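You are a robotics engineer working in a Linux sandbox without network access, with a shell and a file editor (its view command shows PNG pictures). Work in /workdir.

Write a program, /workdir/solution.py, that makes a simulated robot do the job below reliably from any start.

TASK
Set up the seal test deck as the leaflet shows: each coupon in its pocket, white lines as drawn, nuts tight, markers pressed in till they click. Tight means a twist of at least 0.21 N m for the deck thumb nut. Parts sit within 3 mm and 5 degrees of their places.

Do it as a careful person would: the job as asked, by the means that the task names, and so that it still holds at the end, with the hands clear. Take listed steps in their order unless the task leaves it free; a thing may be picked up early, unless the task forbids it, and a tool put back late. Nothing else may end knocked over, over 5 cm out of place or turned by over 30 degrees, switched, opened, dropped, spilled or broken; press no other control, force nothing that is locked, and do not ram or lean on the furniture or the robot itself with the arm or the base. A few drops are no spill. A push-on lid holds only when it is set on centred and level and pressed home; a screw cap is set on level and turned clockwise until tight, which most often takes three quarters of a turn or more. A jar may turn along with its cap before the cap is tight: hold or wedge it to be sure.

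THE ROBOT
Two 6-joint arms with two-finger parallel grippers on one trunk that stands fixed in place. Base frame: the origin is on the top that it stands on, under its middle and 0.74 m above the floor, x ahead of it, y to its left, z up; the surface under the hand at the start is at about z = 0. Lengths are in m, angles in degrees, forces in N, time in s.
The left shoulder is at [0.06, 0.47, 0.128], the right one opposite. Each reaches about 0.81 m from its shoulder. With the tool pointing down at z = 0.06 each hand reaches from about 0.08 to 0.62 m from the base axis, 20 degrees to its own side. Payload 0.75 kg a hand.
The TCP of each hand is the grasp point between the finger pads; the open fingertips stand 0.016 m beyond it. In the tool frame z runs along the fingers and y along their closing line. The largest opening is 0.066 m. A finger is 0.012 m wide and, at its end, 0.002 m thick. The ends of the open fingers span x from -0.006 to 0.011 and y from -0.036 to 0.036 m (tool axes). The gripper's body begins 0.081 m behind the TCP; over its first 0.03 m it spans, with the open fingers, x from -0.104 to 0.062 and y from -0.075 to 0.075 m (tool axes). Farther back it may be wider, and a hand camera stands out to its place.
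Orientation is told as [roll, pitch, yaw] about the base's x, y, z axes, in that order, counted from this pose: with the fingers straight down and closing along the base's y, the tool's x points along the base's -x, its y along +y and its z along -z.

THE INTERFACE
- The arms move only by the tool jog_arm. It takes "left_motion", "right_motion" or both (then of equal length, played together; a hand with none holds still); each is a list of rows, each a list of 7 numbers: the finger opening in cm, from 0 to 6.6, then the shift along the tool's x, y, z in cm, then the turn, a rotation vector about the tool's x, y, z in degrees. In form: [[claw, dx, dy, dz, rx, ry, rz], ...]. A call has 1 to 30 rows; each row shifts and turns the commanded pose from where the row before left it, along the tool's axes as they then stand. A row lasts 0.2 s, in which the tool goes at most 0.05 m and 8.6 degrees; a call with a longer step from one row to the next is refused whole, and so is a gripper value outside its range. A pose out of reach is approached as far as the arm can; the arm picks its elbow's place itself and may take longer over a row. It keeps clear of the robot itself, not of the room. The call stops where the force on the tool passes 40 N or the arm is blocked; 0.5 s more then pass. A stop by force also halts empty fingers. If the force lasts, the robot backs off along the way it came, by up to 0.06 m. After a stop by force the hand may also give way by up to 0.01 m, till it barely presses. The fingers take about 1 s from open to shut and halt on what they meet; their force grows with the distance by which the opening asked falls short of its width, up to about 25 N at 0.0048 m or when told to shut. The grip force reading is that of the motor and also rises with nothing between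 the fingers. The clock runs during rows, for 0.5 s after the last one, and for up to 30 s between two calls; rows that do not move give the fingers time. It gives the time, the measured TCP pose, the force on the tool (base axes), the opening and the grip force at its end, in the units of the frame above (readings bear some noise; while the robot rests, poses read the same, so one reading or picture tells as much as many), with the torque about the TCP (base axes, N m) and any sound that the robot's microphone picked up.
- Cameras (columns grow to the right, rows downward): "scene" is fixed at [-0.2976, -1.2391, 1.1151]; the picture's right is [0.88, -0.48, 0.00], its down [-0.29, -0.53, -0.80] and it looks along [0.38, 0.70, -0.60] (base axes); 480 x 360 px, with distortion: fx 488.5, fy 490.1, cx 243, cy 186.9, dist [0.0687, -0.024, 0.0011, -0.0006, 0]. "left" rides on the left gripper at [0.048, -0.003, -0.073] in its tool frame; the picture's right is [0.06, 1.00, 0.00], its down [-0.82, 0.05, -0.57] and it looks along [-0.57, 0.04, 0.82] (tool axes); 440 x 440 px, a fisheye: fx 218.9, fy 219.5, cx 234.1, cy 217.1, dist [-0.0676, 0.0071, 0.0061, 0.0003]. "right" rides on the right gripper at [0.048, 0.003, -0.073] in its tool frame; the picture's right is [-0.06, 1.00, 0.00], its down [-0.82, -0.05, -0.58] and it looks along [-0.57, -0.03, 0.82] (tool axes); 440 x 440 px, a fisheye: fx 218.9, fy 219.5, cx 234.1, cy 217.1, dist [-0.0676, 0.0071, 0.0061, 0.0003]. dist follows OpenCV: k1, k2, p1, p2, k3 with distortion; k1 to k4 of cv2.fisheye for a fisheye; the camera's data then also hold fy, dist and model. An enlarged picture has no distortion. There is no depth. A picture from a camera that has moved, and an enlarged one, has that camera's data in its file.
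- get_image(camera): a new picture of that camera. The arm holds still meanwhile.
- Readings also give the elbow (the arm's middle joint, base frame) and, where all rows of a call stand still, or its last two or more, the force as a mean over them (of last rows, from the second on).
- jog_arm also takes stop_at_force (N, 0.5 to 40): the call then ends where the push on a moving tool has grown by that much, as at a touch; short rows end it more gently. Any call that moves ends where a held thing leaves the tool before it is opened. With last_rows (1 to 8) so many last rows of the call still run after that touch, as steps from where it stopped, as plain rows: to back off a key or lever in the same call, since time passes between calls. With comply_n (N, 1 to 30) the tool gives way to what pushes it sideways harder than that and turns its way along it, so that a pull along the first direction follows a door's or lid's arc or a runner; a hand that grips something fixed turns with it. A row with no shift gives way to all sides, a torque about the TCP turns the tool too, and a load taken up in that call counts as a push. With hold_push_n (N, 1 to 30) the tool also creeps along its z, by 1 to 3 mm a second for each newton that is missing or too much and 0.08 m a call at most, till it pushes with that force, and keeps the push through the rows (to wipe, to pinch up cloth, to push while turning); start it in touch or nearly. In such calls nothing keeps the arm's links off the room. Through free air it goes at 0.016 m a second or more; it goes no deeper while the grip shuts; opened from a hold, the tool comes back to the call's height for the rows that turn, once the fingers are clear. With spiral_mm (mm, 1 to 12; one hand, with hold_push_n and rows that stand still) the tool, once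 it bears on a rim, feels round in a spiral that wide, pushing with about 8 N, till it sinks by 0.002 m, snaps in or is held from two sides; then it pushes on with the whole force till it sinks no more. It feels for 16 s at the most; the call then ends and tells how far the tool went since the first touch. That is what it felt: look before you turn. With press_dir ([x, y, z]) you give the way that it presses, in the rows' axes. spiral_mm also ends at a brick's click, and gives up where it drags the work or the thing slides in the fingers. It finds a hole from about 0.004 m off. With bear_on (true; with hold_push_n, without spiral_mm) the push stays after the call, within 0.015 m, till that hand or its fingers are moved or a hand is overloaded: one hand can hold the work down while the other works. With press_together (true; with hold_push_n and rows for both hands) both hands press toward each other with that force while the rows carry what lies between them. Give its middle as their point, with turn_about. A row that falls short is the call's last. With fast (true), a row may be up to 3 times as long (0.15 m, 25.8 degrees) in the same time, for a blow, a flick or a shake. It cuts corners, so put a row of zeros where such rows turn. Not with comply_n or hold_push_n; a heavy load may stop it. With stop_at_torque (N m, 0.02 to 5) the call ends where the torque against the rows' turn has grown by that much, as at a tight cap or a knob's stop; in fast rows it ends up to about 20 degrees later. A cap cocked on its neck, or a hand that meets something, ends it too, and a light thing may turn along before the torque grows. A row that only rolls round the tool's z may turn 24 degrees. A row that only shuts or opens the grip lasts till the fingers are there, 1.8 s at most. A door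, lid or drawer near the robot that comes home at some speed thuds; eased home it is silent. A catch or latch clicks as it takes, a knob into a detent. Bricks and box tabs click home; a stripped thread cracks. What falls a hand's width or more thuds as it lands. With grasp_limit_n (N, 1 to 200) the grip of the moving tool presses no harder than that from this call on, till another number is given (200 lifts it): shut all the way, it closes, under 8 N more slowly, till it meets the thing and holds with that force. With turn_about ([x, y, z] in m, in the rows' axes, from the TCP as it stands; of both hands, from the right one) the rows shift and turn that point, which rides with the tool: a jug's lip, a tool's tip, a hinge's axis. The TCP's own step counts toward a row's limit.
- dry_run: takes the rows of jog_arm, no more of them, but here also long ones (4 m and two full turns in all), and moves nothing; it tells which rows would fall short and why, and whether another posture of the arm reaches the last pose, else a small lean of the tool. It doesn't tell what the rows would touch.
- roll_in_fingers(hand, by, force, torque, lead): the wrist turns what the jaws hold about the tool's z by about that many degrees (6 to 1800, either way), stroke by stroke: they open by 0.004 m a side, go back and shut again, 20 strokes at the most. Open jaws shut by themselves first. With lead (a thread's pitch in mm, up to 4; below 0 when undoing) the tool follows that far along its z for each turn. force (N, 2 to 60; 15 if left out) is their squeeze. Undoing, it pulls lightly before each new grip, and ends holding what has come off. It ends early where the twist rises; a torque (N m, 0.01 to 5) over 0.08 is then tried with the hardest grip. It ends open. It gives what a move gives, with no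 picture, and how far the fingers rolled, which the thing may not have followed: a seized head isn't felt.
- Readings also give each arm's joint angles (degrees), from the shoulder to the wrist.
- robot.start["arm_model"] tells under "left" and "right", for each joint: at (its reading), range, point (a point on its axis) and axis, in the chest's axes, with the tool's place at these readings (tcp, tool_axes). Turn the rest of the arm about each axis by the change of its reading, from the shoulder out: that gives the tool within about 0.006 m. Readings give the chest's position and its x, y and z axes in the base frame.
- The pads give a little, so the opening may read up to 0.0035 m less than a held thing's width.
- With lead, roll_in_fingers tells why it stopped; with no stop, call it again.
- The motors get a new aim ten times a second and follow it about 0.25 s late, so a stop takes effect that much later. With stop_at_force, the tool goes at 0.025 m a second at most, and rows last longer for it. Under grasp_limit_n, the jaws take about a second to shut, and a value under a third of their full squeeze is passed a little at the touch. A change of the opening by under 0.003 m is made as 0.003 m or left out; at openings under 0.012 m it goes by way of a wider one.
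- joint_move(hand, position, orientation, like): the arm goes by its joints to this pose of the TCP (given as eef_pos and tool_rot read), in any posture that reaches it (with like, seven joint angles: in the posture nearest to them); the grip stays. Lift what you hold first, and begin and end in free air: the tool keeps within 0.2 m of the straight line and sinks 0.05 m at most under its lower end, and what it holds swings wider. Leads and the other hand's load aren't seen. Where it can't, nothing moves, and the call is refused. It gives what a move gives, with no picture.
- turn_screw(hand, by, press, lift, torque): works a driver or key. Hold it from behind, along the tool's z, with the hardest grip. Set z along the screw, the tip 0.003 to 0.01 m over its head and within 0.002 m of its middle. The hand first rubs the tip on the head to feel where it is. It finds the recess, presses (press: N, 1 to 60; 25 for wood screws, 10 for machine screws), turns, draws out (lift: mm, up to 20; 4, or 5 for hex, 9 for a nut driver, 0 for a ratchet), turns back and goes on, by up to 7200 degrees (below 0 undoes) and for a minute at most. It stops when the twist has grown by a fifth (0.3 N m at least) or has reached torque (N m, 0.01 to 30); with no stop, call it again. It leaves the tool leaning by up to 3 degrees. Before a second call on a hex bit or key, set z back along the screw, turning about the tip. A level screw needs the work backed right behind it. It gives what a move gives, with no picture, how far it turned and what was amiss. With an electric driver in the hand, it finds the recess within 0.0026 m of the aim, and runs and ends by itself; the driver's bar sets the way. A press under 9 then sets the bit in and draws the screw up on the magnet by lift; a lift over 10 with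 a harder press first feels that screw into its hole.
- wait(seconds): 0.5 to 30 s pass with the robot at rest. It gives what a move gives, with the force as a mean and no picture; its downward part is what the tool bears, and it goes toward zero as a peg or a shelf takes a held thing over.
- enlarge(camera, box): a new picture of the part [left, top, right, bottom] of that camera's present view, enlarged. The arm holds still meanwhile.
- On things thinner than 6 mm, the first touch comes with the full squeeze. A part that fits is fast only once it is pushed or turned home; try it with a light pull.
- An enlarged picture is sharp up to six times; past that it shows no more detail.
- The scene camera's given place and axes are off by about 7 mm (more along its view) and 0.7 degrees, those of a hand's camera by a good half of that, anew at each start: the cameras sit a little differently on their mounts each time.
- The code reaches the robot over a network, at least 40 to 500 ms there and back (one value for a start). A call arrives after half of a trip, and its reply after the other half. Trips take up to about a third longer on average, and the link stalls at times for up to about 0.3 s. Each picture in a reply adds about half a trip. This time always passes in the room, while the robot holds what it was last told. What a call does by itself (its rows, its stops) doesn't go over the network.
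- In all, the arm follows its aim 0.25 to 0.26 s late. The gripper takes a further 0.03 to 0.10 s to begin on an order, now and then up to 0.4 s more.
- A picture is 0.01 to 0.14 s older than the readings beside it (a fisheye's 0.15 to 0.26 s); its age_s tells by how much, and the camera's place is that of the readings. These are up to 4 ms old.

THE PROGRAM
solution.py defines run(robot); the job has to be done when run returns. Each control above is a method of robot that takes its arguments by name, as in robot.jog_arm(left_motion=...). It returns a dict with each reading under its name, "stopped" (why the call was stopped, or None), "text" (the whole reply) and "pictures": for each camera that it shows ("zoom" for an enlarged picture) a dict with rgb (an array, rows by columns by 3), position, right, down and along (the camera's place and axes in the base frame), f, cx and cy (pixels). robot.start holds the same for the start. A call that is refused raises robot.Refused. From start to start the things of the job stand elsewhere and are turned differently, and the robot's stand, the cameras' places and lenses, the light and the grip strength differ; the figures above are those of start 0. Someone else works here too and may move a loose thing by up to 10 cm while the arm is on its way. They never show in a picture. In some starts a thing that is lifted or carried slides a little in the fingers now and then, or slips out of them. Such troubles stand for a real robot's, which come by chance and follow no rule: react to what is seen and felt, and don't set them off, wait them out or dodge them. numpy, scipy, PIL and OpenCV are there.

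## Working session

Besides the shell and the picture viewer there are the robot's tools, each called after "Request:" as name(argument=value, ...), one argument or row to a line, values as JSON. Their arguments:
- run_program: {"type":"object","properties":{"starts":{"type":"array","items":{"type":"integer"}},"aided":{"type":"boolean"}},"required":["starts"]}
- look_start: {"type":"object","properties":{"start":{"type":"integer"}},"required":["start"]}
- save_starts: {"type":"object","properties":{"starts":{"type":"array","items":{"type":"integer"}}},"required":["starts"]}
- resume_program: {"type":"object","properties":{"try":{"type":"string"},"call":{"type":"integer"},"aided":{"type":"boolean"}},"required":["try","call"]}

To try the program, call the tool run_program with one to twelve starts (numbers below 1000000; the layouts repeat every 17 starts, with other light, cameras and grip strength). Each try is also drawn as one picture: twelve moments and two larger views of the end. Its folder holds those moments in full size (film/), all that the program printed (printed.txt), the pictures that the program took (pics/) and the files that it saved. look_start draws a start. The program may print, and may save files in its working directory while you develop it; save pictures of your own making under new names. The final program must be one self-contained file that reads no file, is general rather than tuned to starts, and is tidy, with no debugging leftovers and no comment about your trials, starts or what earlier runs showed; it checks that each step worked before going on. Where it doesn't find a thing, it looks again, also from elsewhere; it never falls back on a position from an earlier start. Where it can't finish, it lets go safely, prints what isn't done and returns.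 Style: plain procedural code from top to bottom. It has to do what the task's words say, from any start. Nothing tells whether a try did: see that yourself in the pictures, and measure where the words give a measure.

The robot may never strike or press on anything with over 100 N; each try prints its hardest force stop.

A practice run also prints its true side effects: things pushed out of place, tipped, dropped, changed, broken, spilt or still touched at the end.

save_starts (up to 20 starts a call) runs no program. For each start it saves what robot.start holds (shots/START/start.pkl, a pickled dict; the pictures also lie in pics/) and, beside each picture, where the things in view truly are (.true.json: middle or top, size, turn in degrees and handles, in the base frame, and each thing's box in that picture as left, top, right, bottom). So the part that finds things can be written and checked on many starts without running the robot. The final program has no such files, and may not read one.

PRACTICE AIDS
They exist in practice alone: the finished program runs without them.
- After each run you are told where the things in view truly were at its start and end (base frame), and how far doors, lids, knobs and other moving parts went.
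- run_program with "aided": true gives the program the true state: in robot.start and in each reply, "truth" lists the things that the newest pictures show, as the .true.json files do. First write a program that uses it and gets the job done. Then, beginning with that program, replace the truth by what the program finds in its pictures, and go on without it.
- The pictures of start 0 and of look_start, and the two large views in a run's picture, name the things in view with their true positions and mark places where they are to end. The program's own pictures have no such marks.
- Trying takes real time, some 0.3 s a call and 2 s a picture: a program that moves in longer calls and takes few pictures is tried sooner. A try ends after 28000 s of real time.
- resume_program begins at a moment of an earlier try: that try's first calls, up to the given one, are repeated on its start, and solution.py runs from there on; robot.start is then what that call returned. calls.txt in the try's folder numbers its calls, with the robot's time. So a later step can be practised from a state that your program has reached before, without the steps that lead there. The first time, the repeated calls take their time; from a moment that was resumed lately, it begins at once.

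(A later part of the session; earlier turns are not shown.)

```bash
cd /workdir; sed -n 420,900p final.py
```

```text
# ---------------------------------------------------------------- the arms

UPPER_ARM, FOREARM, HAND_LENGTH, CROOK = 0.30594, 0.3, 0.1997, 11.31
FLANGE = np.array([[0.0, 0, 1], [0, 1, 0], [-1, 0, 0]])
# The joints' least and greatest angles; the trunk keeps each shoulder from turning far inward.
JOINT_RANGES = dict(left=np.array([[-76.5, -98, 26, -160, 12, -168], [170, 67, 160, 160, 122, 168]]),
                    right=np.array([[-170, -98, 26, -160, 12, -168], [76.5, 67, 160, 160, 122, 168]]))
OPEN = 0.066


def skeleton(arm, q):
    """Elbow, wrist and tool pose at the six joint angles q."""
    R = rot(EZ, q[0]) @ rot(EY, q[1] + CROOK)
    elbow = arm["shoulder"] + R[:, 2] * UPPER_ARM
    R = R @ rot(EY, q[2] - CROOK - 90)
    wrist = elbow + R[:, 0] * FOREARM
    R = R @ rot(EX, q[3]) @ rot(EY, q[4]) @ rot(EX, q[5])
    return elbow, wrist, pose(R @ FLANGE, wrist + R[:, 0] * HAND_LENGTH)


def fk(arm, q):
    return skeleton(arm, q)[2]


def ik(arm, T):
    """Joint angles for a tool pose; the arm is stretched toward a pose that lies beyond its reach."""
    w = T[:3, 3] - T[:3, 2] * HAND_LENGTH - arm["shoulder"]
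    c = np.clip((w @ w - UPPER_ARM ** 2 - FOREARM ** 2) / (2 * UPPER_ARM * FOREARM), -1, 1)
    bend = np.arccos(c)
    lean = np.arctan2(np.hypot(w[0], w[1]), w[2]) - np.arctan2(FOREARM * np.sin(bend), UPPER_ARM + FOREARM * c)
    W = (rot(EZ, heading(w)) @ rot(EY, np.degrees(lean + bend) - 90)).T @ T[:3, :3] @ FLANGE.T
    return np.r_[heading(w), np.degrees(lean) - CROOK, np.degrees(bend) + CROOK,
                 np.degrees([np.arctan2(W[1, 0], -W[2, 0]), np.arccos(np.clip(W[0, 0], -1, 1)), np.arctan2(W[0, 1], W[0, 2])])]


def joint_room(arm, T):
    """Degrees between the joints and their nearest limit at a true tool pose; negative out of reach.
    The shoulder's count threefold, as they carry the tool far."""
    q, (low, high) = ik(arm, T) - arm["offsets"], JOINT_RANGES[arm["hand"]]
    return (np.minimum(q - low, high - q) * [3, 1, 1, 1, 1, 1]).min()


def tool(arm):
    """Where the tool truly is."""
    return fk(arm, arm["q"] + arm["offsets"])


def read_pose(reply, hand):
    R = Rotation.from_euler("xyz", reply[hand + "_tool_rot"], degrees=True).as_matrix()
    return pose(R @ TOOL_DOWN, reply[hand + "_eef_pos"])


def take_readings(arm, reply):
    """Notes a reply's readings, and whether a catch was last heard to take or to let go."""
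    arm["q"] = ik(arm, read_pose(reply, arm["hand"]))
    arm["width"] = reply[arm["hand"] + "_gripper_width"]
    arm["force"] = np.array(reply[arm["hand"] + "_wrist_force"])
    for sound in re.findall("snap|click|pop", " ".join(re.findall("^heard.*", reply["text"], re.M))):
        arm["clicked"] = sound != "pop"
    return reply


def new_arm(robot, hand):
    """An arm's state. Offsets are the joints' errors; slack is by how much their command leads them against friction."""
    side = 1 if hand == "left" else -1
    mount = inv(read_pose(robot.start, hand)) @ camera_pose(robot.start["pictures"][hand])
    arm = dict(robot=robot, hand=hand, side=side, shoulder=np.array([0.06, 0.47 * side, 0.128]), given_mount=mount,
               mount=mount, offsets=np.zeros(6), slack=np.zeros(6), opening=OPEN, held=None, clicked=False, grey=np.zeros(3))
    take_readings(arm, robot.start)
    return arm


def jog(arm, rows, **options):
    rows = [[float(x) for x in row] for row in rows]
    return take_readings(arm, arm["robot"].jog_arm(**{arm["hand"] + "_motion": rows}, **options))


def still(arm, count):
    return [[100 * arm["opening"]] + [0] * 6] * count


def step_row(arm, A, B):
    step = inv(A) @ B
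    return np.r_[100 * arm["opening"], 100 * step[:3, 3], np.degrees(logm(step[:3, :3]))]


def stepped(way, degrees):
    """A way of joint angles, divided into steps of at most so many degrees."""
    legs = [np.linspace(a, b, 2 + int(np.abs(b - a).max() / degrees))[:-1] for a, b in zip(way, way[1:])]
    return np.vstack(legs + [way[-1]])


def paced(arm, way, speed):
    """Joint angles row by row along a way of joint angles, at so many m a row, eased in and out."""
    way = stepped(way, 4)
    poses = [fk(arm, q) for q in way]
    steps = np.array([gap(A, B) for A, B in zip(poses, poses[1:])])
    effort = np.cumsum(np.max([np.linalg.norm(steps[:, :3], axis=1) / speed, np.linalg.norm(steps[:, 3:], axis=1) / 0.12,
                               np.abs(np.diff(way, axis=0)).max(1) / 9], 0) + 1e-9)
    count = int(effort[-1] + min(3, 1 + 4 * effort[-1]))
    pace = np.minimum(np.minimum(np.arange(1, count + 1) / 2, np.arange(count, 0, -1) / 3), 1)
    marks = np.cumsum(pace) / pace.sum() * effort[-1]
    return np.array([np.interp(marks, np.r_[0, effort], column) for column in way.T]).T


def follow(arm, way, speed=0.035, **options):
    """Moves through true joint angles, leading each joint by its friction. Tells whether it got to the end."""
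    first, lead = arm["q"], arm["slack"]
    reach = np.linalg.norm(skeleton(arm, way[-1])[1] - arm["shoulder"])
    friction = np.array([0.2, 1.1 * reach - 0.05, 0.22, 0.08, 0.1, 0.22])
    q, aim, rows = first, fk(arm, first + lead), []
    for goal in paced(arm, [first] + [q - arm["offsets"] for q in way], speed):
        lead = np.clip(lead + 6 * (goal - q), -friction, friction)
        step = gap(aim, fk(arm, goal + lead))
        count = 1 + int(max(np.linalg.norm(step[:3]) / 0.0495, np.degrees(np.linalg.norm(step[3:])) / 8.5))
        rows += [step_row(arm, nudged(aim, step * k / count), nudged(aim, step * (k + 1) / count)) for k in range(count)]
        q, aim = goal, fk(arm, goal + lead)
    rows += still(arm, 1)
    for k in range(0, len(rows), 30):
        reply = jog(arm, rows[k:k + 30], **options)
        if reply["stopped"] or "out of reach" in reply["text"]:
            arm["slack"] = np.zeros(6)
            return False
    arm["slack"] = np.where(np.abs(q - first) > 3, lead, np.clip(q + lead - arm["q"], -friction, friction))
    return True


def passable(arm, way):
    """Whether the arm can go through these true joint angles without meeting the robot."""
    poses = [fk(arm, arm["q"] + arm["slack"])] + [fk(arm, q - arm["offsets"]) for q in stepped(way, 50)]
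    rows = [step_row(arm, A, B).tolist() for A, B in zip(poses, poses[1:])]
    return "fall short" not in arm["robot"].dry_run(**{arm["hand"] + "_motion": rows})["text"]


def straight(arm, A, B):
    d = gap(A, B)
    return [ik(arm, nudged(A, d * s)) for s in np.linspace(0, 1, 2 + int(np.linalg.norm(d[:3]) / 0.01))[1:]]


def glide(arm, T, speed=0.02, **options):
    return follow(arm, straight(arm, tool(arm), T), speed, **options)


def settle(arm, T, mm=1.0, tries=5, upright=1.0):
    """Corrects until the readings put the tool within so many mm of T; upright is the share with which height counts.
    Small misses are partly scatter; it doesn't push on against a touch."""
    for left in range(tries, -1, -1):
        miss = gap(tool(arm), T)
        size = max(np.linalg.norm(miss[:3] * [1, 1, upright]) / MM, 1.5 * np.degrees(np.linalg.norm(miss[3:])))
        if size < mm or not left or arm["force"] @ unit(miss[:3]) < -9:
            return size < mm + 2.5
        if not glide(arm, nudged(tool(arm), miss * np.interp(size, (1, 5), (0.55, 0.95))), 0.01):
            return False


def set_fingers(arm, opening):
    """Opens or shuts the fingers; again if a stop by force has halted them."""
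    arm["opening"] = float(np.clip(opening, 0, OPEN))
    for _ in range(3):
        if not jog(arm, still(arm, 3))["stopped"]:
            break
        arm["slack"] = np.zeros(6)


def look(arm):
    """A picture of the hand's camera, with its true pose and the fingers masked."""
    pic = prepared(arm["robot"].get_image(camera=arm["hand"])["pictures"][arm["hand"]], arm["grey"])
    pic["q"] = arm["q"] = ik(arm, pic["T"] @ inv(arm["given_mount"]))
    pic["T"] = tool(arm) @ arm["mount"]
    mask_hand(pic, tool(arm), arm["width"])
    return pic


def enlarge(arm, wide, points, margin=0.008):
    """An enlarged picture of the points, which the wide picture was just taken of; None if they are out of view."""
    uv = project(wide, points)
    centre = (uv.min(0) + uv.max(0)) / 2
    half = max(37, np.ptp(uv, axis=0).max() / 2 + margin * wide["f"][0] / np.linalg.norm(points.mean(0) - wide["T"][:3, 3]))
    if np.linalg.norm(centre - wide["c"]) > 200 or half > 150:
        return None
    centre = np.clip(centre, half, 440 - half)
    reply = arm["robot"].enlarge(camera=arm["hand"], box=[float(x) for x in np.r_[centre - half, centre + half]])
    pic = prepared(reply["pictures"]["zoom"], arm["grey"])
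    pic["q"], pic["T"] = wide["q"], wide["T"] @ inv(fk(arm, wide["q"]) @ arm["given_mount"]) @ pic["T"]
    mask_hand(pic, tool(arm), arm["width"])
    return pic


# ---------------------------------------------------------------- free ways

def lattice(x, y, z, spacing=14):
    """Points on the faces of a box given by its three spans."""
    grid = np.array(np.meshgrid(*[np.linspace(a, b, 2 + int((b - a) / spacing)) for a, b in (x, y, z)])).reshape(3, -1).T
    return grid[((grid == grid.min(0)) | (grid == grid.max(0))).any(1)] * MM


HAND_BODY = np.vstack([lattice((-21, 21), (-75, 75), (-100, -68), 20), lattice((30, 62), (-16, 16), (-100, -72)),
                       lattice((-104, -30), (-35, 35), (-145, -95), 20), lattice((-35, 35), (-40, 40), (-190, -110), 30)])
FINGER_POINTS = np.array([p for z in (16, 13, 9, 5, 0, -6, -12, -19, -27, -35, -46, -57) for p in finger_section(z, 0, 1)]) * MM


def block(T, corners):
    """An obstacle: the box round the corners of a thing at pose T, as the way into its frame and its half sizes."""
    low, high = corners.min(0), corners.max(0)
    return np.c_[inv(T @ pose(p=(low + high) / 2))[:3], (high - low) / 2]


# The table and the robot's own body; and where the hands keep out till the furniture has been seen.
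ROOM = [block(np.eye(4), corners * MM) for corners in (box(900, 900, -100, 0), box(30, 30, 0, 600))]
ROOM += [block(pose(rot(EZ, turn)), box(57, 24, 0, 60) * MM) for turn in (0, 45, 90, 135)]
ROOM += [block(pose(rot(EZ, turn), (0.055, y, 0)), corners * MM) for turn in (0, 45) for y in (0.47, -0.47)
         for corners in (box(112, 48, 0, 30), box(48, 112, 0, 30), box(65, 65, 0, 130))]
BODY = slice(1, len(ROOM))
UNSEEN = [block(np.eye(4), corners * MM) for corners in (box(900, 900, 0, 75), box(170, 200, 0, 120, 360, -570))]
UNSEEN += [block(pose(rot(EY, 20), [0.52, 0, 0]), box(100, 340, 0, 285, 100) * MM)]


def distances(points, radii, blocks):
    """For each obstacle, its distance from the nearest of some balls."""
    blocks = np.array(blocks, np.float32)
    d = np.abs(blocks[:, :, :3] @ points.T.astype(np.float32) + blocks[:, :, 3:4]) - blocks[:, :, 4:]
    return (np.sqrt((d.clip(0) ** 2).sum(1)) + d.max(1).clip(None, 0) - radii).min(1)


def clearances(arm, q, opening, blocks, load=np.zeros((0, 3))):
    """For each obstacle, the room that the arm has at joint angles q, with a load given in the tool frame."""
    elbow, wrist, T = skeleton(arm, q)
    finger = FINGER_POINTS + EY * opening / 2
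    points = np.vstack([apply(T, np.vstack([finger, finger * [1, -1, 1], load, HAND_BODY])), np.linspace(wrist, elbow, 8)])
    radii = np.repeat([0, 0.008, 0.045], [2 * len(finger) + len(load), len(HAND_BODY), 8])
    return distances(points, radii, blocks)


def raised(arm, T, height):
    """Joint angles that put the tool at least so high over T, drawn in where the arm's reach ends."""
    T = shifted(T, EZ * max(0, height - T[2, 3]))
    reach = T[:3, 3] - T[:3, 2] * HAND_LENGTH - arm["shoulder"]
    T = shifted(T, -unit(reach * [1, 1, 0]) * 1.3 * max(0, np.linalg.norm(reach) - 0.598))
    return np.clip(ik(arm, T), *(JOINT_RANGES[arm["hand"]] + arm["offsets"]))


def holding(arm):
    return abs(arm["width"] + 0.001 - arm["held"]["width"]) < 0.0045


def crossing(arm, here, T, blocks):
    """Joint angles for the lowest way from over here to over T that leaves room; it may be bent round what is in between."""
    load = np.zeros((0, 3)) if arm["held"] is None else apply(arm["held"]["in_tool"], arm["held"]["model"]["edges"][::12, :3])

    def room(*angles):
        return np.min([clearances(arm, q, arm["width"], blocks, load) for q in angles], 0)

    span, ends = np.linalg.norm((T - here)[:2, 3]), room(ik(arm, here), ik(arm, T))
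    wanted = np.r_[0.055 if span > 0.05 else 0.025, np.full(len(blocks) - 1, 0.025)]
    for height in np.arange(min(here[2, 3], T[2, 3]), 0.3, 0.02):
        a, b = raised(arm, here, height), raised(arm, T, height)
        least = np.minimum(wanted, ends - 0.002) if np.abs(b - a).max() < 8 else wanted.copy()
        least[BODY] = np.minimum(wanted, room(a, b) - 0.002)[BODY]
        for bend in np.array([0, -0.1, 0.1, -0.2, 0.2, -0.35]) * span:
            via = raised(arm, shifted(fk(arm, (a + b) / 2), EX * bend), height)
            if np.abs(via - (a + b) / 2).max() < 45 and all((room(q) > least).all() for q in stepped([a, via, b], 4)):
                return [a, via, b]
    return [a, b]


def travel(arm, T, blocks):
    """Takes the tool up, across and down to T. Tells whether it arrived."""
    for _ in range(3):
        here = tool(arm)
        across = crossing(arm, here, T, np.array(blocks))
        way = straight(arm, here, fk(arm, across[0])) + across[1:] + straight(arm, fk(arm, across[-1]), T)
        if follow(arm, way, 0.04 if arm["held"] is None else 0.03):
            return True
        if arm["held"] is not None and not holding(arm):
            break
        follow(arm, [raised(arm, shifted(tool(arm), 0.012 * unit(tool(arm)[:3, 3])), tool(arm)[2, 3] + 0.04)], 0.02)
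    return False


def parking(arm):
    return pose(tool_axes(0), [0.3, 0.47 * arm["side"], 0.24])


def arm_blocks(arm):
    """Obstacles for an arm as it stands: its hand's body, its links and its fingers."""
    elbow, wrist, T = skeleton(arm, arm["q"] + arm["offsets"])
    links = [block(pose(swing(EZ, b - a), a), box(45, 45, -45, 350) * MM) for a, b in ((arm["shoulder"], elbow), (elbow, wrist))]
    return [block(T, HAND_BODY)] + links + [block(T, box(30, 45, -68, 16) * MM)]


def side_pose(arm, other, target, blocks):
    """The pose from which the other hand best sees a target across this hand's line of sight, or None."""
    own, found = unit(target - (tool(arm) @ arm["mount"])[:3, 3]), []
    blocks = np.array(blocks + arm_blocks(arm))
    for yaw in range(0, 360, 15):
        for lean, distance in ((0, 0.17), (15, 0.17), (0, 0.22), (15, 0.22), (15, 0.27)):
            R = tool_axes(yaw, lean)
            sight = R @ rot(EY, -40) @ EZ
            T = pose(R, target - sight * distance - R @ other["mount"][:3, 3])
            if joint_room(other, T) > 6 and clearances(other, ik(other, T), OPEN, blocks).min() > 0.02:
                clear = distances(target - np.outer(np.arange(0.015, distance, 0.005), sight), 0, blocks[:-1]).min()
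                found.append((abs(sight @ own) + distance - 100 * min(clear, 0.008), T))
    return min(found, key=lambda item: item[0])[1] if found else None


# ---------------------------------------------------------------- the deck, and the arms' errors

GRID = 0.003
GRID_CORNER = np.array([-0.05, -0.81])
GRID_POINTS = np.stack(np.meshgrid(np.arange(270), np.arange(540), indexing="ij"), -1) * GRID + GRID_CORNER

# Views of the deck for the left hand, mirrored for the right one: place of the tool, yaw, lean.
DECK_VIEWS = [((0.34, 0.10, 0.19), 0, -10), ((0.29, 0.08, 0.14), 25, 20), ((0.36, 0.13, 0.17), 75, -25),
              ((0.33, 0.15, 0.13), -45, 15), ((0.38, 0.20, 0.15), -90, 25), ((0.40, 0.12, 0.19), -110, -15),
              ((0.41, 0.11, 0.16), -160, 10)]


def from_above(pic, image, z):
    """An image of the picture's size laid out on the table's grid at height z, and where it is seen."""
    points = np.dstack([GRID_POINTS, np.full(GRID_POINTS.shape[:2], z)])
    uv = project(pic, points)
    steep = np.linalg.norm(points - pic["T"][:3, 3], axis=2) < 2.2 * (pic["T"][2, 3] - z)
    return sample(image, uv), (sample(pic["free"], uv) > 0) & steep


def strips(value, valid, length, width, count):
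    """The likeliest places of a strip that stands out from both its sides on the table's grid, as flat poses."""
    found, size = [], 640
    piece, flank = int(length / 4 / GRID), int(round(width / GRID)) + 1
    for yaw in range(0, 180, 5):
        M = cv2.getRotationMatrix2D((value.shape[1] / 2, value.shape[0] / 2), yaw, 1)
        M[:, 2] += (size - value.shape[1]) / 2, (size - value.shape[0]) / 2
        total, weight = (cv2.blur(cv2.warpAffine(a.astype(np.float32), M, (size, size)), (piece, max(2, flank - 2)))
                         for a in (value * valid, valid))
        mean = total / (weight + 1e-3)
        sides = np.maximum(*[np.roll(np.where(weight > 0.3, mean, -9), s * flank, 0) for s in (1, -1)])
        contrast = np.where((weight > 0.3) & (sides > -9), mean - sides, 0)
        pieces = np.array([np.roll(contrast, int(k * piece), 1) for k in (-1.5, -0.5, 0.5, 1.5)])
        score = pieces.min(0) + 0.5 * pieces.mean(0)
        for _ in range(2):
            _, best, _, (u, v) = cv2.minMaxLoc(score)
            column, row = cv2.invertAffineTransform(M) @ [u, v, 1]
            found.append((best, pose(rot(EZ, 90 - yaw), np.r_[np.array([row, column]) * GRID + GRID_CORNER, 0])))
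            cv2.circle(score, (u, v), piece, 0, -1)
    distinct = []
    for _, T in sorted(found, key=lambda item: -item[0]):
        if all(np.linalg.norm(T[:3, 3] - other[:3, 3]) > 2 * width for other in distinct):
            distinct.append(T)
    return distinct[:count]


def find_deck(pic, guess=None, fitted=()):
    """The deck's pose in a wide picture, from a guess or else from its red label; None if it doesn't show.
    The parts on it are given as model and pose in its frame."""
    def cover(T):
        return [(model, T @ place) for model, place in fitted]

    def best_of(starts, widths):
        fits = [fit(DECK, T, [pic], widths, belief(15, 4), cover(T))[:2] for T in starts]
        fits = [(T, score) for T, score in fits if T[2, 2] > 0.975 and len(visible_edges(DECK, T, pic)) > 350]
        return max(fits, key=lambda item: item[1], default=(starts[0], 0))

    T, score = (None, 0) if guess is None else best_of([guess], (8, 5, 3, 1.5, 1))
    if score < 0.47:
        r, g, b = np.log(pic["rgb"].astype(np.float32) + 8).transpose(2, 0, 1)
        labels = strips(*from_above(pic, (r - g - np.abs(g - b)).clip(-0.1, 0.6), DECK_TOP * MM), 0.11, 0.012, 2)
        starts = [label @ pose(rot(EZ, turn)) @ pose(p=-EX * LABEL_X * MM) for label in labels for turn in (90, -90)]
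        T, _ = best_of(starts + ([] if T is None else [T]), (8, 5, 3, 1.5))
        T, score = best_of([T] + [T @ pose(rot(axis, 3)) for axis in (EX, -EX, EY, -EY)], (5, 3, 1.5, 1))
    return T if score > 0.35 else None


def measure_mount(arm, pics):
    """Where the camera truly sits on the hand, from the outline of the open fingers."""
    to_camera, edges = inv(arm["given_mount"]), []
    for side in (1, -1):
        (_, x0, x1, inner, outer), (z, a0, a1, far_inner, far_outer) = FINGER[:2]
        corners = np.array([(x0, inner, 16), (x1, inner, 16), (x1, outer, 16), (a0, far_inner, z), (a1, far_outer, z)])
        corners[:, 1] = side * (corners[:, 1] + arm["width"] / MM / 2)
        c = apply(to_camera, corners * MM) / MM
        for a, b, share in ((c[0], c[3], 0.9), (c[0], c[1], 0.9), (c[2], c[4], 0.6)):
            edges.append(strokes(a + 0.05 * (b - a), a + share * (b - a), -EZ, -EZ, True, 1.0))
    fingers = dict(edges=np.vstack(edges), planes=[])
    plain = [dict(pic, T=np.eye(4), free=np.ones_like(pic["free"])) for pic in pics]
    fits = [fit(fingers, pose(p=np.array([x, y, 0]) * MM), plain, (8, 5, 3, 2, 1, 0.7), belief(4, 0.2), anchor=np.eye(4))
            for x in (-4, 0, 4) for y in (-4, 0, 4)]
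    T, _, H = max(fits, key=lambda item: item[1])
    return inv(T), H


def solve_errors(arms, sights, mounts):
    """Sets the joint offsets and camera mounts that make all views agree on the deck, and gives the deck's pose."""
    def unpacked(x):
        errors = {hand: (x[k:k + 6], pose(expm(np.radians(x[k + 9:k + 12])), x[k + 6:k + 9] * MM))
                  for hand, k in zip(HANDS, (3, 15))}
        return pose(rot(EZ, x[2]), np.array([x[0], x[1], DECK_FEET]) * MM), errors

    def decks(errors):
        return [fk(arms[hand], q + errors[hand][0]) @ arms[hand]["given_mount"] @ errors[hand][1] @ in_camera
                for hand, q, in_camera in sights]

    def misses(x):
        deck, errors = unpacked(x)
        out = [gap(deck, T) / np.repeat([0.0015, 0.007], 3) for T in decks(errors)]
        for hand, (offsets, nudge) in errors.items():
            measured, H = mounts.get(hand, (np.eye(4), belief(4, 0.4)))
            out += [offsets / 3, 0.5 * np.linalg.cholesky(H).T @ gap(measured, nudge)]
        return np.concatenate(out)

    x = np.zeros(27)
    x[:3] = np.median([np.r_[T[:2, 3] / MM, heading(T[:3, 0])] for T in decks(unpacked(x)[1])], 0)
    for scale in (30, 10, 5, 3, 3):
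        r = misses(x)
        J = np.array([misses(x + 0.05 * e) - r for e in np.eye(27)]).T / 0.05
        weight = 1 / (1 + (r.reshape(-1, 6) ** 2).sum(1) / scale ** 2)
        weight[len(sights):] = 1
        weight = np.repeat(weight, 6)
        x -= np.linalg.solve(J.T @ (J * weight[:, None]), J.T @ (r * weight))
    deck, errors = unpacked(x)
    for hand, (offsets, nudge) in errors.items():
        arms[hand].update(offsets=offsets, mount=arms[hand]["given_mount"] @ nudge)
    return deck


def varied(views, attempt):
    """The views, from a little elsewhere at each new attempt."""
    return [(np.add(place, (0.03 * attempt, 0, 0.01 * attempt)), yaw + 15 * attempt, lean) for place, yaw, lean in views]


def tour(arm, views, blocks):
    """Yields a picture from each view; the views are given for the left hand and mirrored for the right one."""
    for place, yaw, lean in views:
        travel(arm, pose(tool_axes(arm["side"] * yaw, lean), np.multiply(place, [1, arm["side"], 1])), blocks)
        yield look(arm)


def calibrate(arms, views, blocks):
    """Looks at the deck from many sides with each hand, and sets the arms' errors and the cameras' grey.
    Gives the deck's pose, or None, and the pictures."""
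    sights, mounts, deck, pics = [], {}, None, {hand: [] for hand in HANDS}
    for hand, arm in arms.items():
        arm.update(offsets=np.zeros(6), mount=arm["given_mount"])
        tips = []
        for pic in tour(arm, views, blocks):
            pics[hand].append(pic)
            if len(pics[hand]) in (1, 4):
                tips.append(enlarge(arm, pic, apply(tool(arm), box(5, 40, -10, 16) * MM)))
        travel(arm, parking(arm), blocks)
        mounts[hand] = measure_mount(arm, pics[hand] + tips)
        for k, pic in enumerate(pics[hand]):
            pic["T"] = fk(arm, pic["q"] + arm["offsets"]) @ arm["mount"]
            T = find_deck(pic, deck)
            if T is not None:
                sights.append((hand, pic["q"], inv(pic["T"]) @ T))
            if sights and k in (0, 2, len(views) - 1):
                deck = solve_errors(arms, sights, mounts)
    if min(sum(hand == sight[0] for sight in sights) for hand in HANDS) < 3:
        return None, []
    for hand, arm in arms.items():
        for pic in pics[hand]:
            pic["T"] = fk(arm, pic["q"] + arm["offsets"]) @ arm["mount"]
        grey = np.median(np.vstack([pic["tint"][silhouette(pic, [box(55, 160, 17, 18, 10) * MM], deck) & pic["free"] > 0]
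                                    for pic in pics[hand]]), 0)
        arm["grey"] = arm["grey"] + grey
        for pic in pics[hand]:
            pic["tint"] -= grey
    return deck, pics["left"] + pics["right"]


# ---------------------------------------------------------------- finding things

# Hue, its tolerance and the least saturation of each colour, in log ratios against the deck's grey.
COLOURS = dict(red=(-9, 16, 0.5), pink=(21, 14, 0.33), purple=(65, 18, 0.3), blue=(123, 20, 0.3), green=(-146, 18, 0.4),
               yellow=(-81, 9, 0.5), orange=(-44, 15, 0.55), brass=(-72, 19, 0.47))
WORK_AREA = ((np.abs(GRID_POINTS - [0.37, 0]) < [0.34, 0.66]).all(2) & (np.linalg.norm(GRID_POINTS, axis=2) > 0.07)
             & (np.linalg.norm(np.abs(GRID_POINTS) - [0.05, 0.47], axis=2) > 0.125))


def likeness(tint, colour, usual):
    """How well each pixel has the colour, from 0 to 1; usual is the brightness of its surroundings."""
    a, b, bright = tint[..., 0], tint[..., 1], tint[..., 2] - usual
```

```bash
cd /workdir; sed -n 900,1380p final.py
```

```text
    a, b, bright = tint[..., 0], tint[..., 1], tint[..., 2] - usual
    strength = np.hypot(a, b)
    if colour == "black":
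        return (-bright / 0.3 - 0.9).clip(0, 1) * (2 - strength / 0.13).clip(0, 1)
    if colour == "white":
        return (1.7 - np.hypot(a - 0.025, b + 0.06) / 0.045).clip(0, 1) * (2 + bright / 0.4).clip(0, 1)
    hue, tolerance, least = COLOURS[colour]
    off_hue = np.abs(wrap(np.degrees(np.arctan2(b, a)) - hue))
    like = (2 - 1.5 * off_hue / tolerance).clip(0, 1) * (0.5 + (strength - least) / 0.15).clip(0, 1)
    glare = (bright / 0.1 - 1.6).clip(0, 1) * (1 - b / 0.06).clip(0, 1)
    return np.maximum(like, glare) if colour == "brass" else like


def mosaic(pics, z):
    """The median tints of pictures on the table's grid at height z, and where any of them shows it."""
    layers = [from_above(pic, pic["tint"], z) for pic in pics]
    count = np.sum([shown for _, shown in layers], 0)
    stack = np.sort([np.where(shown[..., None], tint, 9) for tint, shown in layers], 0)
    median = np.take_along_axis(stack, ((count - 1) // 2).clip(0)[None, :, :, None], 0)[0]
    return median * (count > 0)[..., None].astype(np.float32), count > 0


def footprint(model, T, grow=0.0):
    """The cells of the table's grid under a thing."""
    mask = np.zeros(GRID_POINTS.shape[:2], np.uint8)
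    cells = (apply(T, np.vstack(model["solids"]))[:, :2] - GRID_CORNER) / GRID
    cv2.fillConvexPoly(mask, cv2.convexHull(np.round(cells[:, ::-1]).astype(np.int32)), 1)
    return cv2.distanceTransform(1 - mask, cv2.DIST_L2, 3) <= grow / GRID


def find_rectangle(model, value, where, pics):
    """The pose of a piece of furniture, about square with the robot, whose value on the grid is high inside its outline."""
    steps = np.stack(np.meshgrid(*[np.arange(-80, 81) * GRID] * 2, indexing="ij"), -1)
    starts = []
    for yaw in range(-6, 7, 2):
        outside = (np.abs(steps @ rot(EZ, yaw)[:2, :2]) - model["solids"][0][:, :2].max(0)).max(2)
        score = cv2.filter2D(value.astype(np.float32), -1, -np.sign(outside) * (np.abs(outside) < 0.015)) * where
        k = np.unravel_index(np.argmax(score), score.shape)
        starts.append((score[k], pose(rot(EZ, yaw), np.r_[GRID_POINTS[k], 0])))
    T = max(starts, key=lambda item: item[0])[1]
    near = sorted(pics, key=lambda pic: np.linalg.norm(pic["T"][:2, 3] - T[:2, 3]))[:8]
    return fit(model, T, near, (6, 3, 1.5), belief((10, 10, 1), (0.3, 0.3, 2)))[0]


def find_furniture(pics, deck):
    """Poses of the leaflet and the boards, which stand out from the wood, and of the bluish tote."""
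    x, y = (GRID_POINTS - deck[:2, 3]).transpose(2, 0, 1)
    tint, shown = mosaic(pics, 0.09)
    bluish = ((tint[..., 1] - tint[..., 0]) / 0.12 - 0.6).clip(0, 1)
    found = dict(tote=find_rectangle(FURNITURE["tote"], (bluish - 0.5) * shown, y < -0.4, pics))
    tint, shown = mosaic(pics, 0.004)
    plain = (np.hypot(tint[..., 0] - 0.18, tint[..., 1] + 0.28) / 0.1 - 0.8).clip(0, 1) * ~footprint(DECK, deck, 0.003)
    plain *= ~footprint(FURNITURE["tote"], found["tote"], 0.01)
    for name, where in dict(leaflet=x > 0.15, left_board=y > 0.25, right_board=y < -0.25, hose_board=y > 0.45).items():
        found[name] = find_rectangle(FURNITURE[name], (plain - 0.5) * shown, where, pics)
        plain *= ~footprint(FURNITURE[name], found[name], 0.003)
    return found


def ground(world, place):
    """The height of what a thing at this place lies on."""
    height = 0.0
    for model, T in fixed_things(world):
        low, high = model["solids"][0].min(0), model["solids"][0].max(0)
        p = apply(inv(T), np.r_[place[:2], 0])
        if high[2] < 0.03 and (p[:2] > low[:2]).all() and (p[:2] < high[:2]).all():
            height = high[2] + T[2, 3]
    return height


def fixed_things(world):
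    return [(DECK, world["deck"])] + [(FURNITURE[name], T) for name, T in world["furniture"].items()]


def tall_things(world):
    return [(FURNITURE[name], world["furniture"][name]) for name in ("leaflet", "tote")]


def cropped(model, place, pics):
    """Pictures cut down to a part at this place, with the likeness of its colour and how far that can be trusted."""
    crops, trust = [], 0.4 if model["colour"] == "white" else dict(coupon=0.75, nut=0.4, marker=0.4, bar=0.15)[model["kind"]]
    for pic in pics:
        uv = project(pic, place + box(1, 1, -1, 1) * (np.ptp(model["hull"], axis=0).max() / 2 + 0.02))
        (u0, v0), (u1, v1) = (np.clip(p, 0, pic["free"].shape[::-1]).astype(int) for p in (uv.min(0), uv.max(0)))
        crop = dict(pic, c=pic["c"] - [u0, v0], **{key: pic[key][v0:v1, u0:u1] for key in ("rgb", "gx", "gy", "tint", "free")})
        if crop["free"].sum() > 100:
            usual = np.percentile(crop["tint"][..., 2][crop["free"] > 0], 60)
            crop["like"] = likeness(crop["tint"], model["colour"], usual).astype(np.float32)
            crops.append(dict(crop, trust=trust))
    return crops


def showing(model, place, pics, cover, count):
    """So many pictures that show a part at this place best, cropped."""
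    probes, found = place + lattice((-1, 1), (-1, 1), (0, 0), 1) / MM * min(np.ptp(model["hull"], axis=0).max() / 2, 0.04), []
    for pic in pics:
        eye = pic["T"][:3, 3]
        clear = sample(pic["free"], project(pic, probes)) > 0
        for other, T in cover:
            clear &= ~hidden(apply(inv(T), probes), apply(inv(T), eye), other["planes"], 0.001)
        if clear.mean() > 0.3 and angle(eye - place, EZ) < 70:
            found.append((clear.mean() ** 2 * np.sqrt(unit(eye - place)[2]) * pic["f"][0] / np.linalg.norm(eye - place), pic))
    return cropped(model, place, [pic for _, pic in sorted(found, key=lambda item: -item[0])[:count]])


def paint(model, T, pic, cover=()):
    """How well the colours in a cropped picture bear out a part at pose T, about 1 at the best."""
    free = pic["free"] > 0
    for other, place in cover:
        free &= silhouette(pic, other["solids"], place, 1) == 0
    whole = silhouette(pic, model["solids"], T)
    inside = (silhouette(pic, model["solids"][:1], T) if model["kind"] == "marker" else whole) > 0
    margin = int(0.005 * pic["f"][0] / np.linalg.norm(pic["T"][:3, 3] - T[:3, 3]))
    around = cv2.dilate(whole, np.ones((3, 3)), iterations=margin) > whole
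    if min((inside & free).sum(), (around & free).sum()) < 10:
        return 0.0
    score = pic["like"][inside & free].mean() - 0.7 * pic["like"][around & free].mean()
    if len(model["white"]):
        uv = project(pic, apply(T, model["white"]))
        shown = sample(free.astype(np.uint8), uv) > 0
        if model["kind"] == "coupon":
            shown &= ~hidden(model["white"], apply(inv(T), pic["T"][:3, 3]), model["planes"], 0.0005)
        in_shade = model["kind"] == "coupon" and T[2, 2] < 0.5
        lighter = sample(pic["tint"], uv)[:, 2] - np.median(pic["tint"][..., 2][inside & free])
        score += (0.15 if in_shade else 0.5) * ((lighter / 0.4).clip(0, 1) - 0.8) @ shown / len(shown)
    return score


def recognise(world, model, place, pics):
    """The pose of a part that lies about at this place, in any of its ways of lying, and how sure that is."""
    crops = showing(model, place, pics, tall_things(world), 3)
    if not crops:
        return None, 0.0
    floor, radius = ground(world, place), 0.6 * np.ptp(model["hull"][:, 0]) + 0.008
    for _ in range(3):
        place = np.mean([centre_of_colour(pic, np.r_[place[:2], floor + 0.015], radius) for pic in crops], 0)
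    centre = model["solids"][0].mean(0) if model["kind"] == "marker" else model["middle"]
    starts = []
    for down in model["rests"]:
        guesses = []
        for yaw in range(0, 360 if abs(down[2]) < 0.99 else 360 // (model["turns"] or 24), 15):
            R = rot(EZ, yaw) @ swing(down, -EZ)
            T = pose(R, np.r_[(place - R @ centre)[:2], floor - (model["hull"] @ R[2]).min()])
            guesses.append((sum(paint(model, T, pic) for pic in crops[:2]), T))
        T = max(guesses, key=lambda item: item[0])[1]
        turns = range(0, 15 * len(guesses), 90 if model["turns"] else 180)
        starts += [pose(rot(EZ, turn), place) @ shifted(T, -place) for turn in turns]
    return best_fit(world, model, starts, crops, (5, 3, 1.5, 1), belief((8, 8, 3), 8))


def centre_of_colour(pic, place, radius):
    """The middle of the colour within radius of a place, at that place's height."""
    rows, columns = np.nonzero(pic["like"] * pic["free"] > 0.5)
    points = on_plane(pic, np.c_[columns, rows], place[2])
    points = points[np.linalg.norm(points - place, axis=1) < radius]
    return points.mean(0) if len(points) else place


def turn_between(model, A, B):
    """Degrees between two poses of a part, its likeness in turns taken into account."""
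    if not model["turns"]:
        return angle(A[:3, 2], B[:3, 2])
    turns = [logm(A[:3, :3] @ rot(EZ, turn) @ B[:3, :3].T) for turn in range(0, 360, 360 // model["turns"])]
    return np.degrees(np.linalg.norm(turns, axis=1).min())


def best_fit(world, model, starts, crops, widths, prior, cover=()):
    """The best of the fits from some starting poses, with its score from edges, colours and how likely it lies so."""
    found = []
    for start in starts:
        T, edges, _ = fit(model, start, crops, widths, prior, cover)
        corners = apply(T, model["hull"])
        low = corners[np.argmin(corners[:, 2])]
        amiss = max(0, -low[2] - 0.005, low[2] - max(ground(world, p) for p in (low, T[:3, 3])) - 0.008)
        unusual = model["kind"] != "marker" and T[2, 2] < 0.85
        colour = np.mean([paint(model, T, pic, cover) for pic in crops])
        score = 1.2 * edges + 0.15 * colour if model["kind"] == "bar" else 0.83 * edges + 0.5 * colour
        found.append((T, score - 20 * amiss - 0.08 * unusual))
    return max(found, key=lambda item: item[1])


def blobs(value, radius, count):
    """The places on the table's grid where a spot of about this radius stands out most."""
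    response = cv2.GaussianBlur(value, (0, 0), 0.6 * radius / GRID) - cv2.GaussianBlur(value, (0, 0), 1.5 * radius / GRID)
    places = []
    for _ in range(count):
        _, best, _, (column, row) = cv2.minMaxLoc(response)
        if best > 0.06:
            places.append(np.r_[GRID_POINTS[row, column], 0.02])
        cv2.circle(response, (column, row), int(1.8 * radius / GRID), 0, -1)
    return places


def search(world, model, pics, view, others):
    """Poses and scores of what may be this part, best first; view is the pictures' mosaic, others the parts known."""
    tint, shown = view
    usual = cv2.medianBlur((tint[..., 2] * 50 + 160).clip(0, 255).astype(np.uint8), 41) / 50 - 3.2
    like = (likeness(tint, model["colour"], usual) * shown * WORK_AREA).astype(np.float32)
    for other, T in others + tall_things(world):
        like[footprint(other, T, 0.004)] = 0
    if model["kind"] == "bar":
        starts = [shifted(T, EZ * z) @ pose(rot(EX, tilt), EX * x) for T in strips(like, shown, 0.3, 0.03, 2)
                  for z, tilt in ((0, 0), (0.016, 0), (0.008, 20), (0.008, -20)) for x in (-0.06, -0.03, 0, 0.03, 0.06)]
        found = [best_fit(world, model, [T], crops, (8, 5, 3, 1.5, 1), belief((15, 15, 8), 10))
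                 for T in starts for crops in [showing(model, T[:3, 3], pics, (), 4)] if crops]
    else:
        radius, count = dict(coupon=(0.023, 2), nut=(0.014, 7), marker=(0.014, 9))[model["kind"]]
        found = [recognise(world, model, place, pics) for place in blobs(like, radius, count)]
    taken = [apply(T, other["middle"]) for other, T in others]
    found = [(T, score) for T, score in found
             if T is not None and all(np.linalg.norm(apply(T, model["middle"]) - p) > 0.014 for p in taken)]
    return sorted(found, key=lambda item: -item[1])


# ---------------------------------------------------------------- choosing grasps and where to set things down

def grip(height, width, pad, slants, quarters=(0, 2), cost=0.0, final=True):
    """Grasps with the pad point (mm, tool frame) on a part's axis, the fingers slanted against that axis.
    A part can be fitted from a final grasp; the others only serve to set it down another way."""
    return [dict(in_part=pose(rot(EZ, 90 * quarter) @ tool_axes(0, slant), EZ * height * MM) @ pose(p=np.multiply(pad, -MM)),
                 centre=EZ * height * MM, width=width * MM, cost=cost, final=final) for quarter in quarters for slant in slants]


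def both_ways(*slants):
    return [sign * slant for slant in slants for sign in (1, -1)]


TIP = (3.4, 0, 11)
GRASPS = dict(
    coupon=grip(16.5, 34, TIP, [0] + both_ways(10, 20, 30, 40, 50), range(4))
    + grip(3.8, 46, TIP, both_ways(75, 90, 105, 120, 135, 150), range(4), 1, False),
    nut=grip(21.5, 28.2, (0, 0, 6.5), [0], [0])
    + grip(21.5, 28.2, (2.5, 0, 9), [0] + both_ways(12, 24, 36, 48, 60, 75, 90), [0], 0, False)
    + grip(5.5, 16.2, TIP, both_ways(115, 125, 135, 145), [0], 0, False),
    marker=grip(21, 14, (3.4, 0, 12), both_ways(38, 44, 50, 56), [0])
    + grip(28, 14, (3.4, 0, 12), both_ways(50, 56), [0], 0.5)
    + grip(18, 14, (3.4, 0, 12), both_ways(75, 105), [0], 0, False)
    + grip(30, 14, (3.4, 0, 12), both_ways(75, 105), [0], 0, False),
    bar=grip(40, 14, (2, 0, 4), [0] + both_ways(10, 20, 30))
    + grip(44, 50, (3, 0, 8), [0] + both_ways(15, 30, 45), (1, 3), 2))
GAPS_TO_GRASP = dict(coupon=(0.011, 0.008), nut=(0.015, 0.011, 0.008), bar=(0.026, 0.018, 0.011, 0.008),
                     marker=(0.026, 0.022, 0.018, 0.014, 0.011, 0.008))
RELAY_COST = 2.5


def obstacles(world, without=None):
    """Blocks for the table, the robot's body and all things known, in that order."""
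    if world["furniture"] is None:
        return ROOM + UNSEEN
    things = [(model, T) for model, T in fixed_things(world) if model is not FURNITURE["leaflet"]]
    things += [(part["model"], part["T"]) for part in world["parts"] if part is not without and part["T"] is not None]
    return ROOM + [block(T, corners) for model, T in things for corners in model["solids"]] + [
        block(world["furniture"]["leaflet"] @ pose(rot(EY, 20), -EX * 0.0965), box(70, 210, 0, 282, 70) * MM),
        block(world["furniture"]["tote"], box(110, 70, 0, 120) * MM)]


def variants(model, T):
    """The poses in which a part looks as it does at T; a round part is rolled till its y is level."""
    if not model["turns"] and abs(T[2, 2]) < 0.9:
        T = T @ pose(rot(EZ, heading(T[2, :2])))
    return [T @ pose(rot(EZ, turn)) for turn in range(0, 360, 360 // (model["turns"] or 24))]


def access(arm, T, width, blocks):
    """What it costs to have the tool at T, and over it: little with joints and fingers well clear, inf if it can't be."""
    lean, cant = angle(T[:3, 2], -EZ), abs(90 - angle(T[:3, 1], EZ))
    if lean > 58 or cant > 27:
        return np.inf
    room = min(joint_room(arm, T), joint_room(arm, shifted(T, EZ * 0.03)))
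    if room < 2:
        return np.inf
    space = clearances(arm, ik(arm, T), width + 0.008, blocks)
    if space.min() < -0.001:
        return np.inf
    tight = 1 - np.sort(space)[:3].clip(None, 0.013) / 0.013
    return 3 * (tight ** 3).sum() + 3 * max(0, 1 - room / 22) ** 2 + (lean / 45) ** 2 + (cant / 15) ** 2


def access_table(arms, model, T, blocks):
    """For each hand and grasp the least cost of holding a part at pose T, and the variant of T that has it."""
    poses = variants(model, T)
    costs = np.array([[[access(arms[hand], P @ grasp["in_part"], grasp["width"], blocks) + grasp["cost"] / 2
                        for P in poses] for grasp in GRASPS[model["kind"]]] for hand in HANDS])
    return costs.min(2).ravel(), [poses[k] for k in costs.argmin(2).ravel()]


def relay_poses(model, now, blocks):
    """Poses on the bare table, with room round them, that leave a part as upright as it now is or more so.
    A coupon that has tumbled may be left on an edge of its base, from which it tips upright."""
    spots, found = [], []
    for y in (0.17, 0.06, -0.06, -0.17):
        places = [np.array([x, y + dy, 0.01]) for x in (0.17, 0.2, 0.23, 0.26) for dy in (0, -0.025, 0.025, -0.05, 0.05)]
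        rooms = [min(0.08, distances(p[None], 0, blocks[1:]).min()) - 0.1 * np.abs(p[:2] - (0.22, y)).sum() for p in places]
        spots.append(places[np.argmax(rooms)])
    rests = [down for down in model["rests"] if model["kind"] == "marker" and abs(down[2]) < 0.5
             or model["kind"] != "marker" and (down[2] < -0.99 or down[2] < 0.45 and now[2, 2] < 0.7)]
    if model["kind"] == "coupon" and now[2, 2] < 0.7:
        rests += [rot(EZ, turn) @ rot(EY, 38) @ -EZ for turn in range(0, 360 // model["turns"], 90)]
    for spot in spots:
        for down in rests:
            if model["kind"] == "nut" and down[2] > -0.99:
                down = unit(down * [1, 1, 0])
            for yaw in range(0, 360 if down[2] > -0.99 else 360 // (model["turns"] or 24), 30):
                R = rot(EZ, yaw) @ swing(down, -EZ)
                T = pose(R, np.r_[(spot - R @ model["middle"])[:2], -(model["hull"] @ R[2]).min()])
                if distances(apply(T, model["edges"][::10, :3]), 0, blocks[1:]).min() > 0.012:
                    found.append(T)
    return found


def plan(world, arms, part, goal):
    """The next move of a part toward its goal pose: hand, grasp, pose to take it in, pose to bring it to; or None.
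    It may go by way of two poses on the table. A marker is best pressed in by an arm that isn't stretched."""
    model, blocks = part["model"], np.array(obstacles(world, part))
    grasps = GRASPS[model["kind"]] * 2
    corners = apply(part["T"], model["hull"][::1 + len(model["hull"]) // 40])
    sunk = EZ * np.clip(max(ground(world, p) - p[2] for p in corners), 0, 0.005)
    pick, pick_poses = access_table(arms, model, shifted(part["T"], sunk), blocks)
    pick += part["doubts"]
    finish = access_table(arms, model, goal, blocks)[0] + [0 if grasp["final"] else np.inf for grasp in grasps]
    if model["kind"] == "marker":
        stretch = [max(0, np.linalg.norm(goal[:3, 3] - arms[hand]["shoulder"]) - 0.58) for hand in HANDS]
        finish += 60 * np.repeat(stretch, len(grasps) // 2)
    onward, relays = np.full((1, len(grasps)), np.inf), []
    if (pick + finish).min() > pick.min() + finish.min() + RELAY_COST and pick.min() < np.inf:
        relays = relay_poses(model, part["T"], blocks)
        table = np.array([access_table(arms, model, T, blocks)[0] for T in relays]).reshape(-1, len(grasps))
        for _ in range(2 * bool(relays)):
            onward = table + (table + np.minimum(finish, onward.min(0))).min(1, keepdims=True) + RELAY_COST
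    total = pick + np.minimum(finish, onward.min(0))
    k = np.argmin(total)
    if total[k] == np.inf:
        return None
    final = finish[k] <= onward[:, k].min()
    return dict(arm=arms[HANDS[2 * k // len(grasps)]], index=k, grasp=grasps[k], T=shifted(pick_poses[k], -sunk), final=final,
                target=goal if final else relays[np.argmin(onward[:, k])], cost=total[k])


def goal_pose(x, y, z, yaw=0):
    return pose(rot(EZ, yaw), np.array([x, y, z]) * MM)


# The leaflet's steps in their order: each part, and its pose on the deck.
STEPS = [(name, goal_pose(*POCKETS[k], POCKET_FLOOR, yaw)) for name, k, yaw in
         [("ramp", 0, -90), ("dome", 1, 0), ("barrel", 2, 90), ("step", 3, 0),
          ("flat", 5, 0), ("groove", 4, 90), ("ridge", 6, 0), ("cone", 7, 0)]]
STEPS += [("bar", goal_pose(0, 0, DECK_TOP, 90))] + [("nut", goal_pose(x, y, DECK_TOP + 10)) for x, y in STUDS]
STEPS += [("marker", goal_pose(x, y, DECK_TOP - 7)) for x, y in MARKER_HOLES]


# ---------------------------------------------------------------- keeping track of the parts

TABLE_VIEWS = [((0.27, 0.22, 0.22), -20, -10), ((0.21, 0.22, 0.22), -120, 0), ((0.32, 0.38, 0.22), -160, 10),
               ((0.40, 0.32, 0.22), -90, -10), ((0.45, 0.27, 0.22), 20, 10), ((0.38, 0.40, 0.22), 90, 5),
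               ((0.49, 0.42, 0.21), -25, 0), ((0.30, 0.40, 0.22), 0, -15)]
LIKELY = 0.45


def middle(part):
    return apply(part["T"], part["model"]["middle"])


def known(world, without=None):
    return [(part["model"], part["T"]) for part in world["parts"] if part["T"] is not None and part is not without]


def find_missing(world, pics):
    """Looks in the pictures for the parts whose place isn't known, the plainest to see first."""
    def difficulty(part):
        return (part["model"]["colour"] not in COLOURS) + (part["model"]["kind"] != "coupon")

    view = mosaic(pics, 0.02)
    for part in sorted(world["parts"], key=difficulty):
        if part["T"] is None and not part["in_hand"]:
            found = search(world, part["model"], pics, view, known(world))
            if found and found[0][1] > LIKELY:
                part["T"] = found[0][0]
                part["doubts"] *= 0
                part["pics"] = showing(part["model"], middle(part), pics, tall_things(world), 4)


def use(world, arms, arm):
    """Clears the way for one hand by parking the other."""
    for other in arms.values():
        if other is not arm and np.linalg.norm(tool(other)[:3, 3] - parking(other)[:3, 3]) > 0.03:
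            travel(other, parking(other), obstacles(world) + ([] if arm is None else arm_blocks(arm)))


def survey(world, arms, views, pics=()):
    """Looks the table over with both hands, for the furniture and for missing parts."""
    pics = list(pics)
    for arm in arms.values():
        use(world, arms, arm)
        pics += tour(arm, views, obstacles(world))
    use(world, arms, None)
    if world["furniture"] is None:
        world["furniture"] = find_furniture(pics, world["deck"])
    find_missing(world, pics)


def nearest_variant(model, T, like):
    """Of the poses in which a part looks as at T, the one turned most like another."""
    if not model["turns"]:
        return pose(swing(like[:3, 2], T[:3, 2]) @ like[:3, :3], T[:3, 3])
    return max(variants(model, T), key=lambda P: P[:3, 0] @ like[:3, 0])


def close_ups(arm, model, T, wide):
    """Enlarged pictures of a part at pose T, then the wide one that was just taken."""
    regions = [model["hull"]]
    if model["kind"] == "bar":
        regions = [model["solids"][1]] + [box(17, 17, 0, 12, x) * MM for x in (140, -140)]
    return [pic for pic in [enlarge(arm, wide, apply(T, points), 0.01) for points in regions] if pic is not None] + [wide]


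def at_rest(world, model, T):
    """A round part's pose tipped into its nearest way of lying, if it is near that and its support is level; else None."""
    down = -T[2, :3]
    rest = min([rot(EZ, heading(down) - heading(rest)) @ rest for rest in model["rests"]], key=lambda rest: angle(rest, down))
    centre = apply(T, model["middle"])
    T = pose(swing(T[:3, :3] @ rest, -EZ), centre) @ shifted(T, -centre)
    corners = apply(T, model["hull"])
    floors = {ground(world, p) for p in corners[corners[:, 2] < corners[:, 2].min() + 0.001][::3]}
    return T if angle(rest, down) < 17 and len(floors) == 1 and corners[:, 2].min() < floors.pop() + 0.004 else None


def grounded(world, model, T, eye):
    """The pose of a part that seems to hover, moved away from the eye toward its support: pictures tell distance least well."""
    hover = min(p[2] - ground(world, p) for p in apply(T, model["hull"][::3])) - 0.0015
    return shifted(T, unit(T[:3, 3] - eye) * np.clip(hover, 0, 0.005))


def neighbours(world, place, radius, without=None):
    return [(model, T) for model, T in known(world, without) if np.linalg.norm(T[:3, 3] - place) < radius]


def inspect(world, arm, part, loose=True):
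    """Looks at a part from where the hand stands and notes its pose; its place is forgotten if it isn't seen."""
    model, before, pics = part["model"], part["T"], [look(arm)]
    cover = neighbours(world, before[:3, 3], 0.17, part)
    crops = cropped(model, middle(part), pics)
    T, score = best_fit(world, model, [before], crops, (8, 5, 3, 1.5, 1), belief(6, 6), cover) if crops else (None, 0)
    if score < 0.75:
        found = search(world, model, pics, mosaic(pics, 0.02), known(world, part))
        T, score = max(found + [(T, score + 0.08)], key=lambda item: item[1])
    if score > 0.3:
        pics = close_ups(arm, model, T, pics[0])
        crops = cropped(model, apply(T, model["middle"]), pics)
    if score > 0.3 and crops:
        if np.linalg.norm(apply(T, model["middle"]) - middle(part)) > 0.008:
            part["pics"] = []
        part["pics"] = crops[-1:] + part["pics"][:4]
        T, score = refine(world, part, T, crops, cover, loose)
    unmoved = score > 0.33 and np.linalg.norm(apply(T, model["middle"]) - middle(part)) < 0.004
    part["T"] = nearest_variant(model, T, before) if unmoved or score > LIKELY else None
    return pics


def refine(world, part, T, crops, cover, loose):
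    """A part's pose and score from close pictures. Its tilt is taken from all views of it, or from how it must lie."""
    model = part["model"]
    if model["kind"] == "coupon":
        starts = [T @ pose(rot(EZ, turn)) for turn in range(0, 360 // model["turns"], 90)]
        return best_fit(world, model, starts, crops, (6, 4, 2, 1.5), belief(6, 6), cover)
    if model["kind"] == "bar":
        starts = [T] + [pose(rot(EZ, heading(T[:3, 0])) @ rot(EX, tilt), T[:3, 3]) for tilt in (0, 10, -10, 20, -20)]
        T = best_fit(world, model, starts, crops + part["pics"][1:], (5, 3, 2, 1), belief(6, 6), cover)[0]
        return best_fit(world, model, [T], crops, (3, 2, 1.5), belief(3, 1), cover)
    starts = [T, recognise(world, model, apply(T, model["middle"]), crops[-1:])[0]] if loose else [T]
    T = best_fit(world, model, [T for T in starts if T is not None], crops, (6, 4, 2, 1.5), belief(6, 8), cover)[0]
    starts = [nudged(T, np.r_[0, 0, 0, 0.15 * axis]) for axis in (0 * EZ, EX, -EX, EY, -EY)]
    T = best_fit(world, model, starts, part["pics"], (4, 2, 1), belief(6, 10), cover)[0]
    T, score = best_fit(world, model, [T], crops, (6, 4, 2, 1.5), belief(4, 0.3), cover)
    if loose:
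        T = grounded(world, model, T, crops[0]["T"][:3, 3])
    lying = at_rest(world, model, T) if loose else None
    if lying is not None:
        lying, rest_score = best_fit(world, model, [lying], crops, (4, 2, 1.5), belief(4, (0.05, 0.05, 3)), cover)
        if rest_score > score - 0.12:
            return grounded(world, model, lying, crops[0]["T"][:3, 3]), rest_score
    return T, score
```

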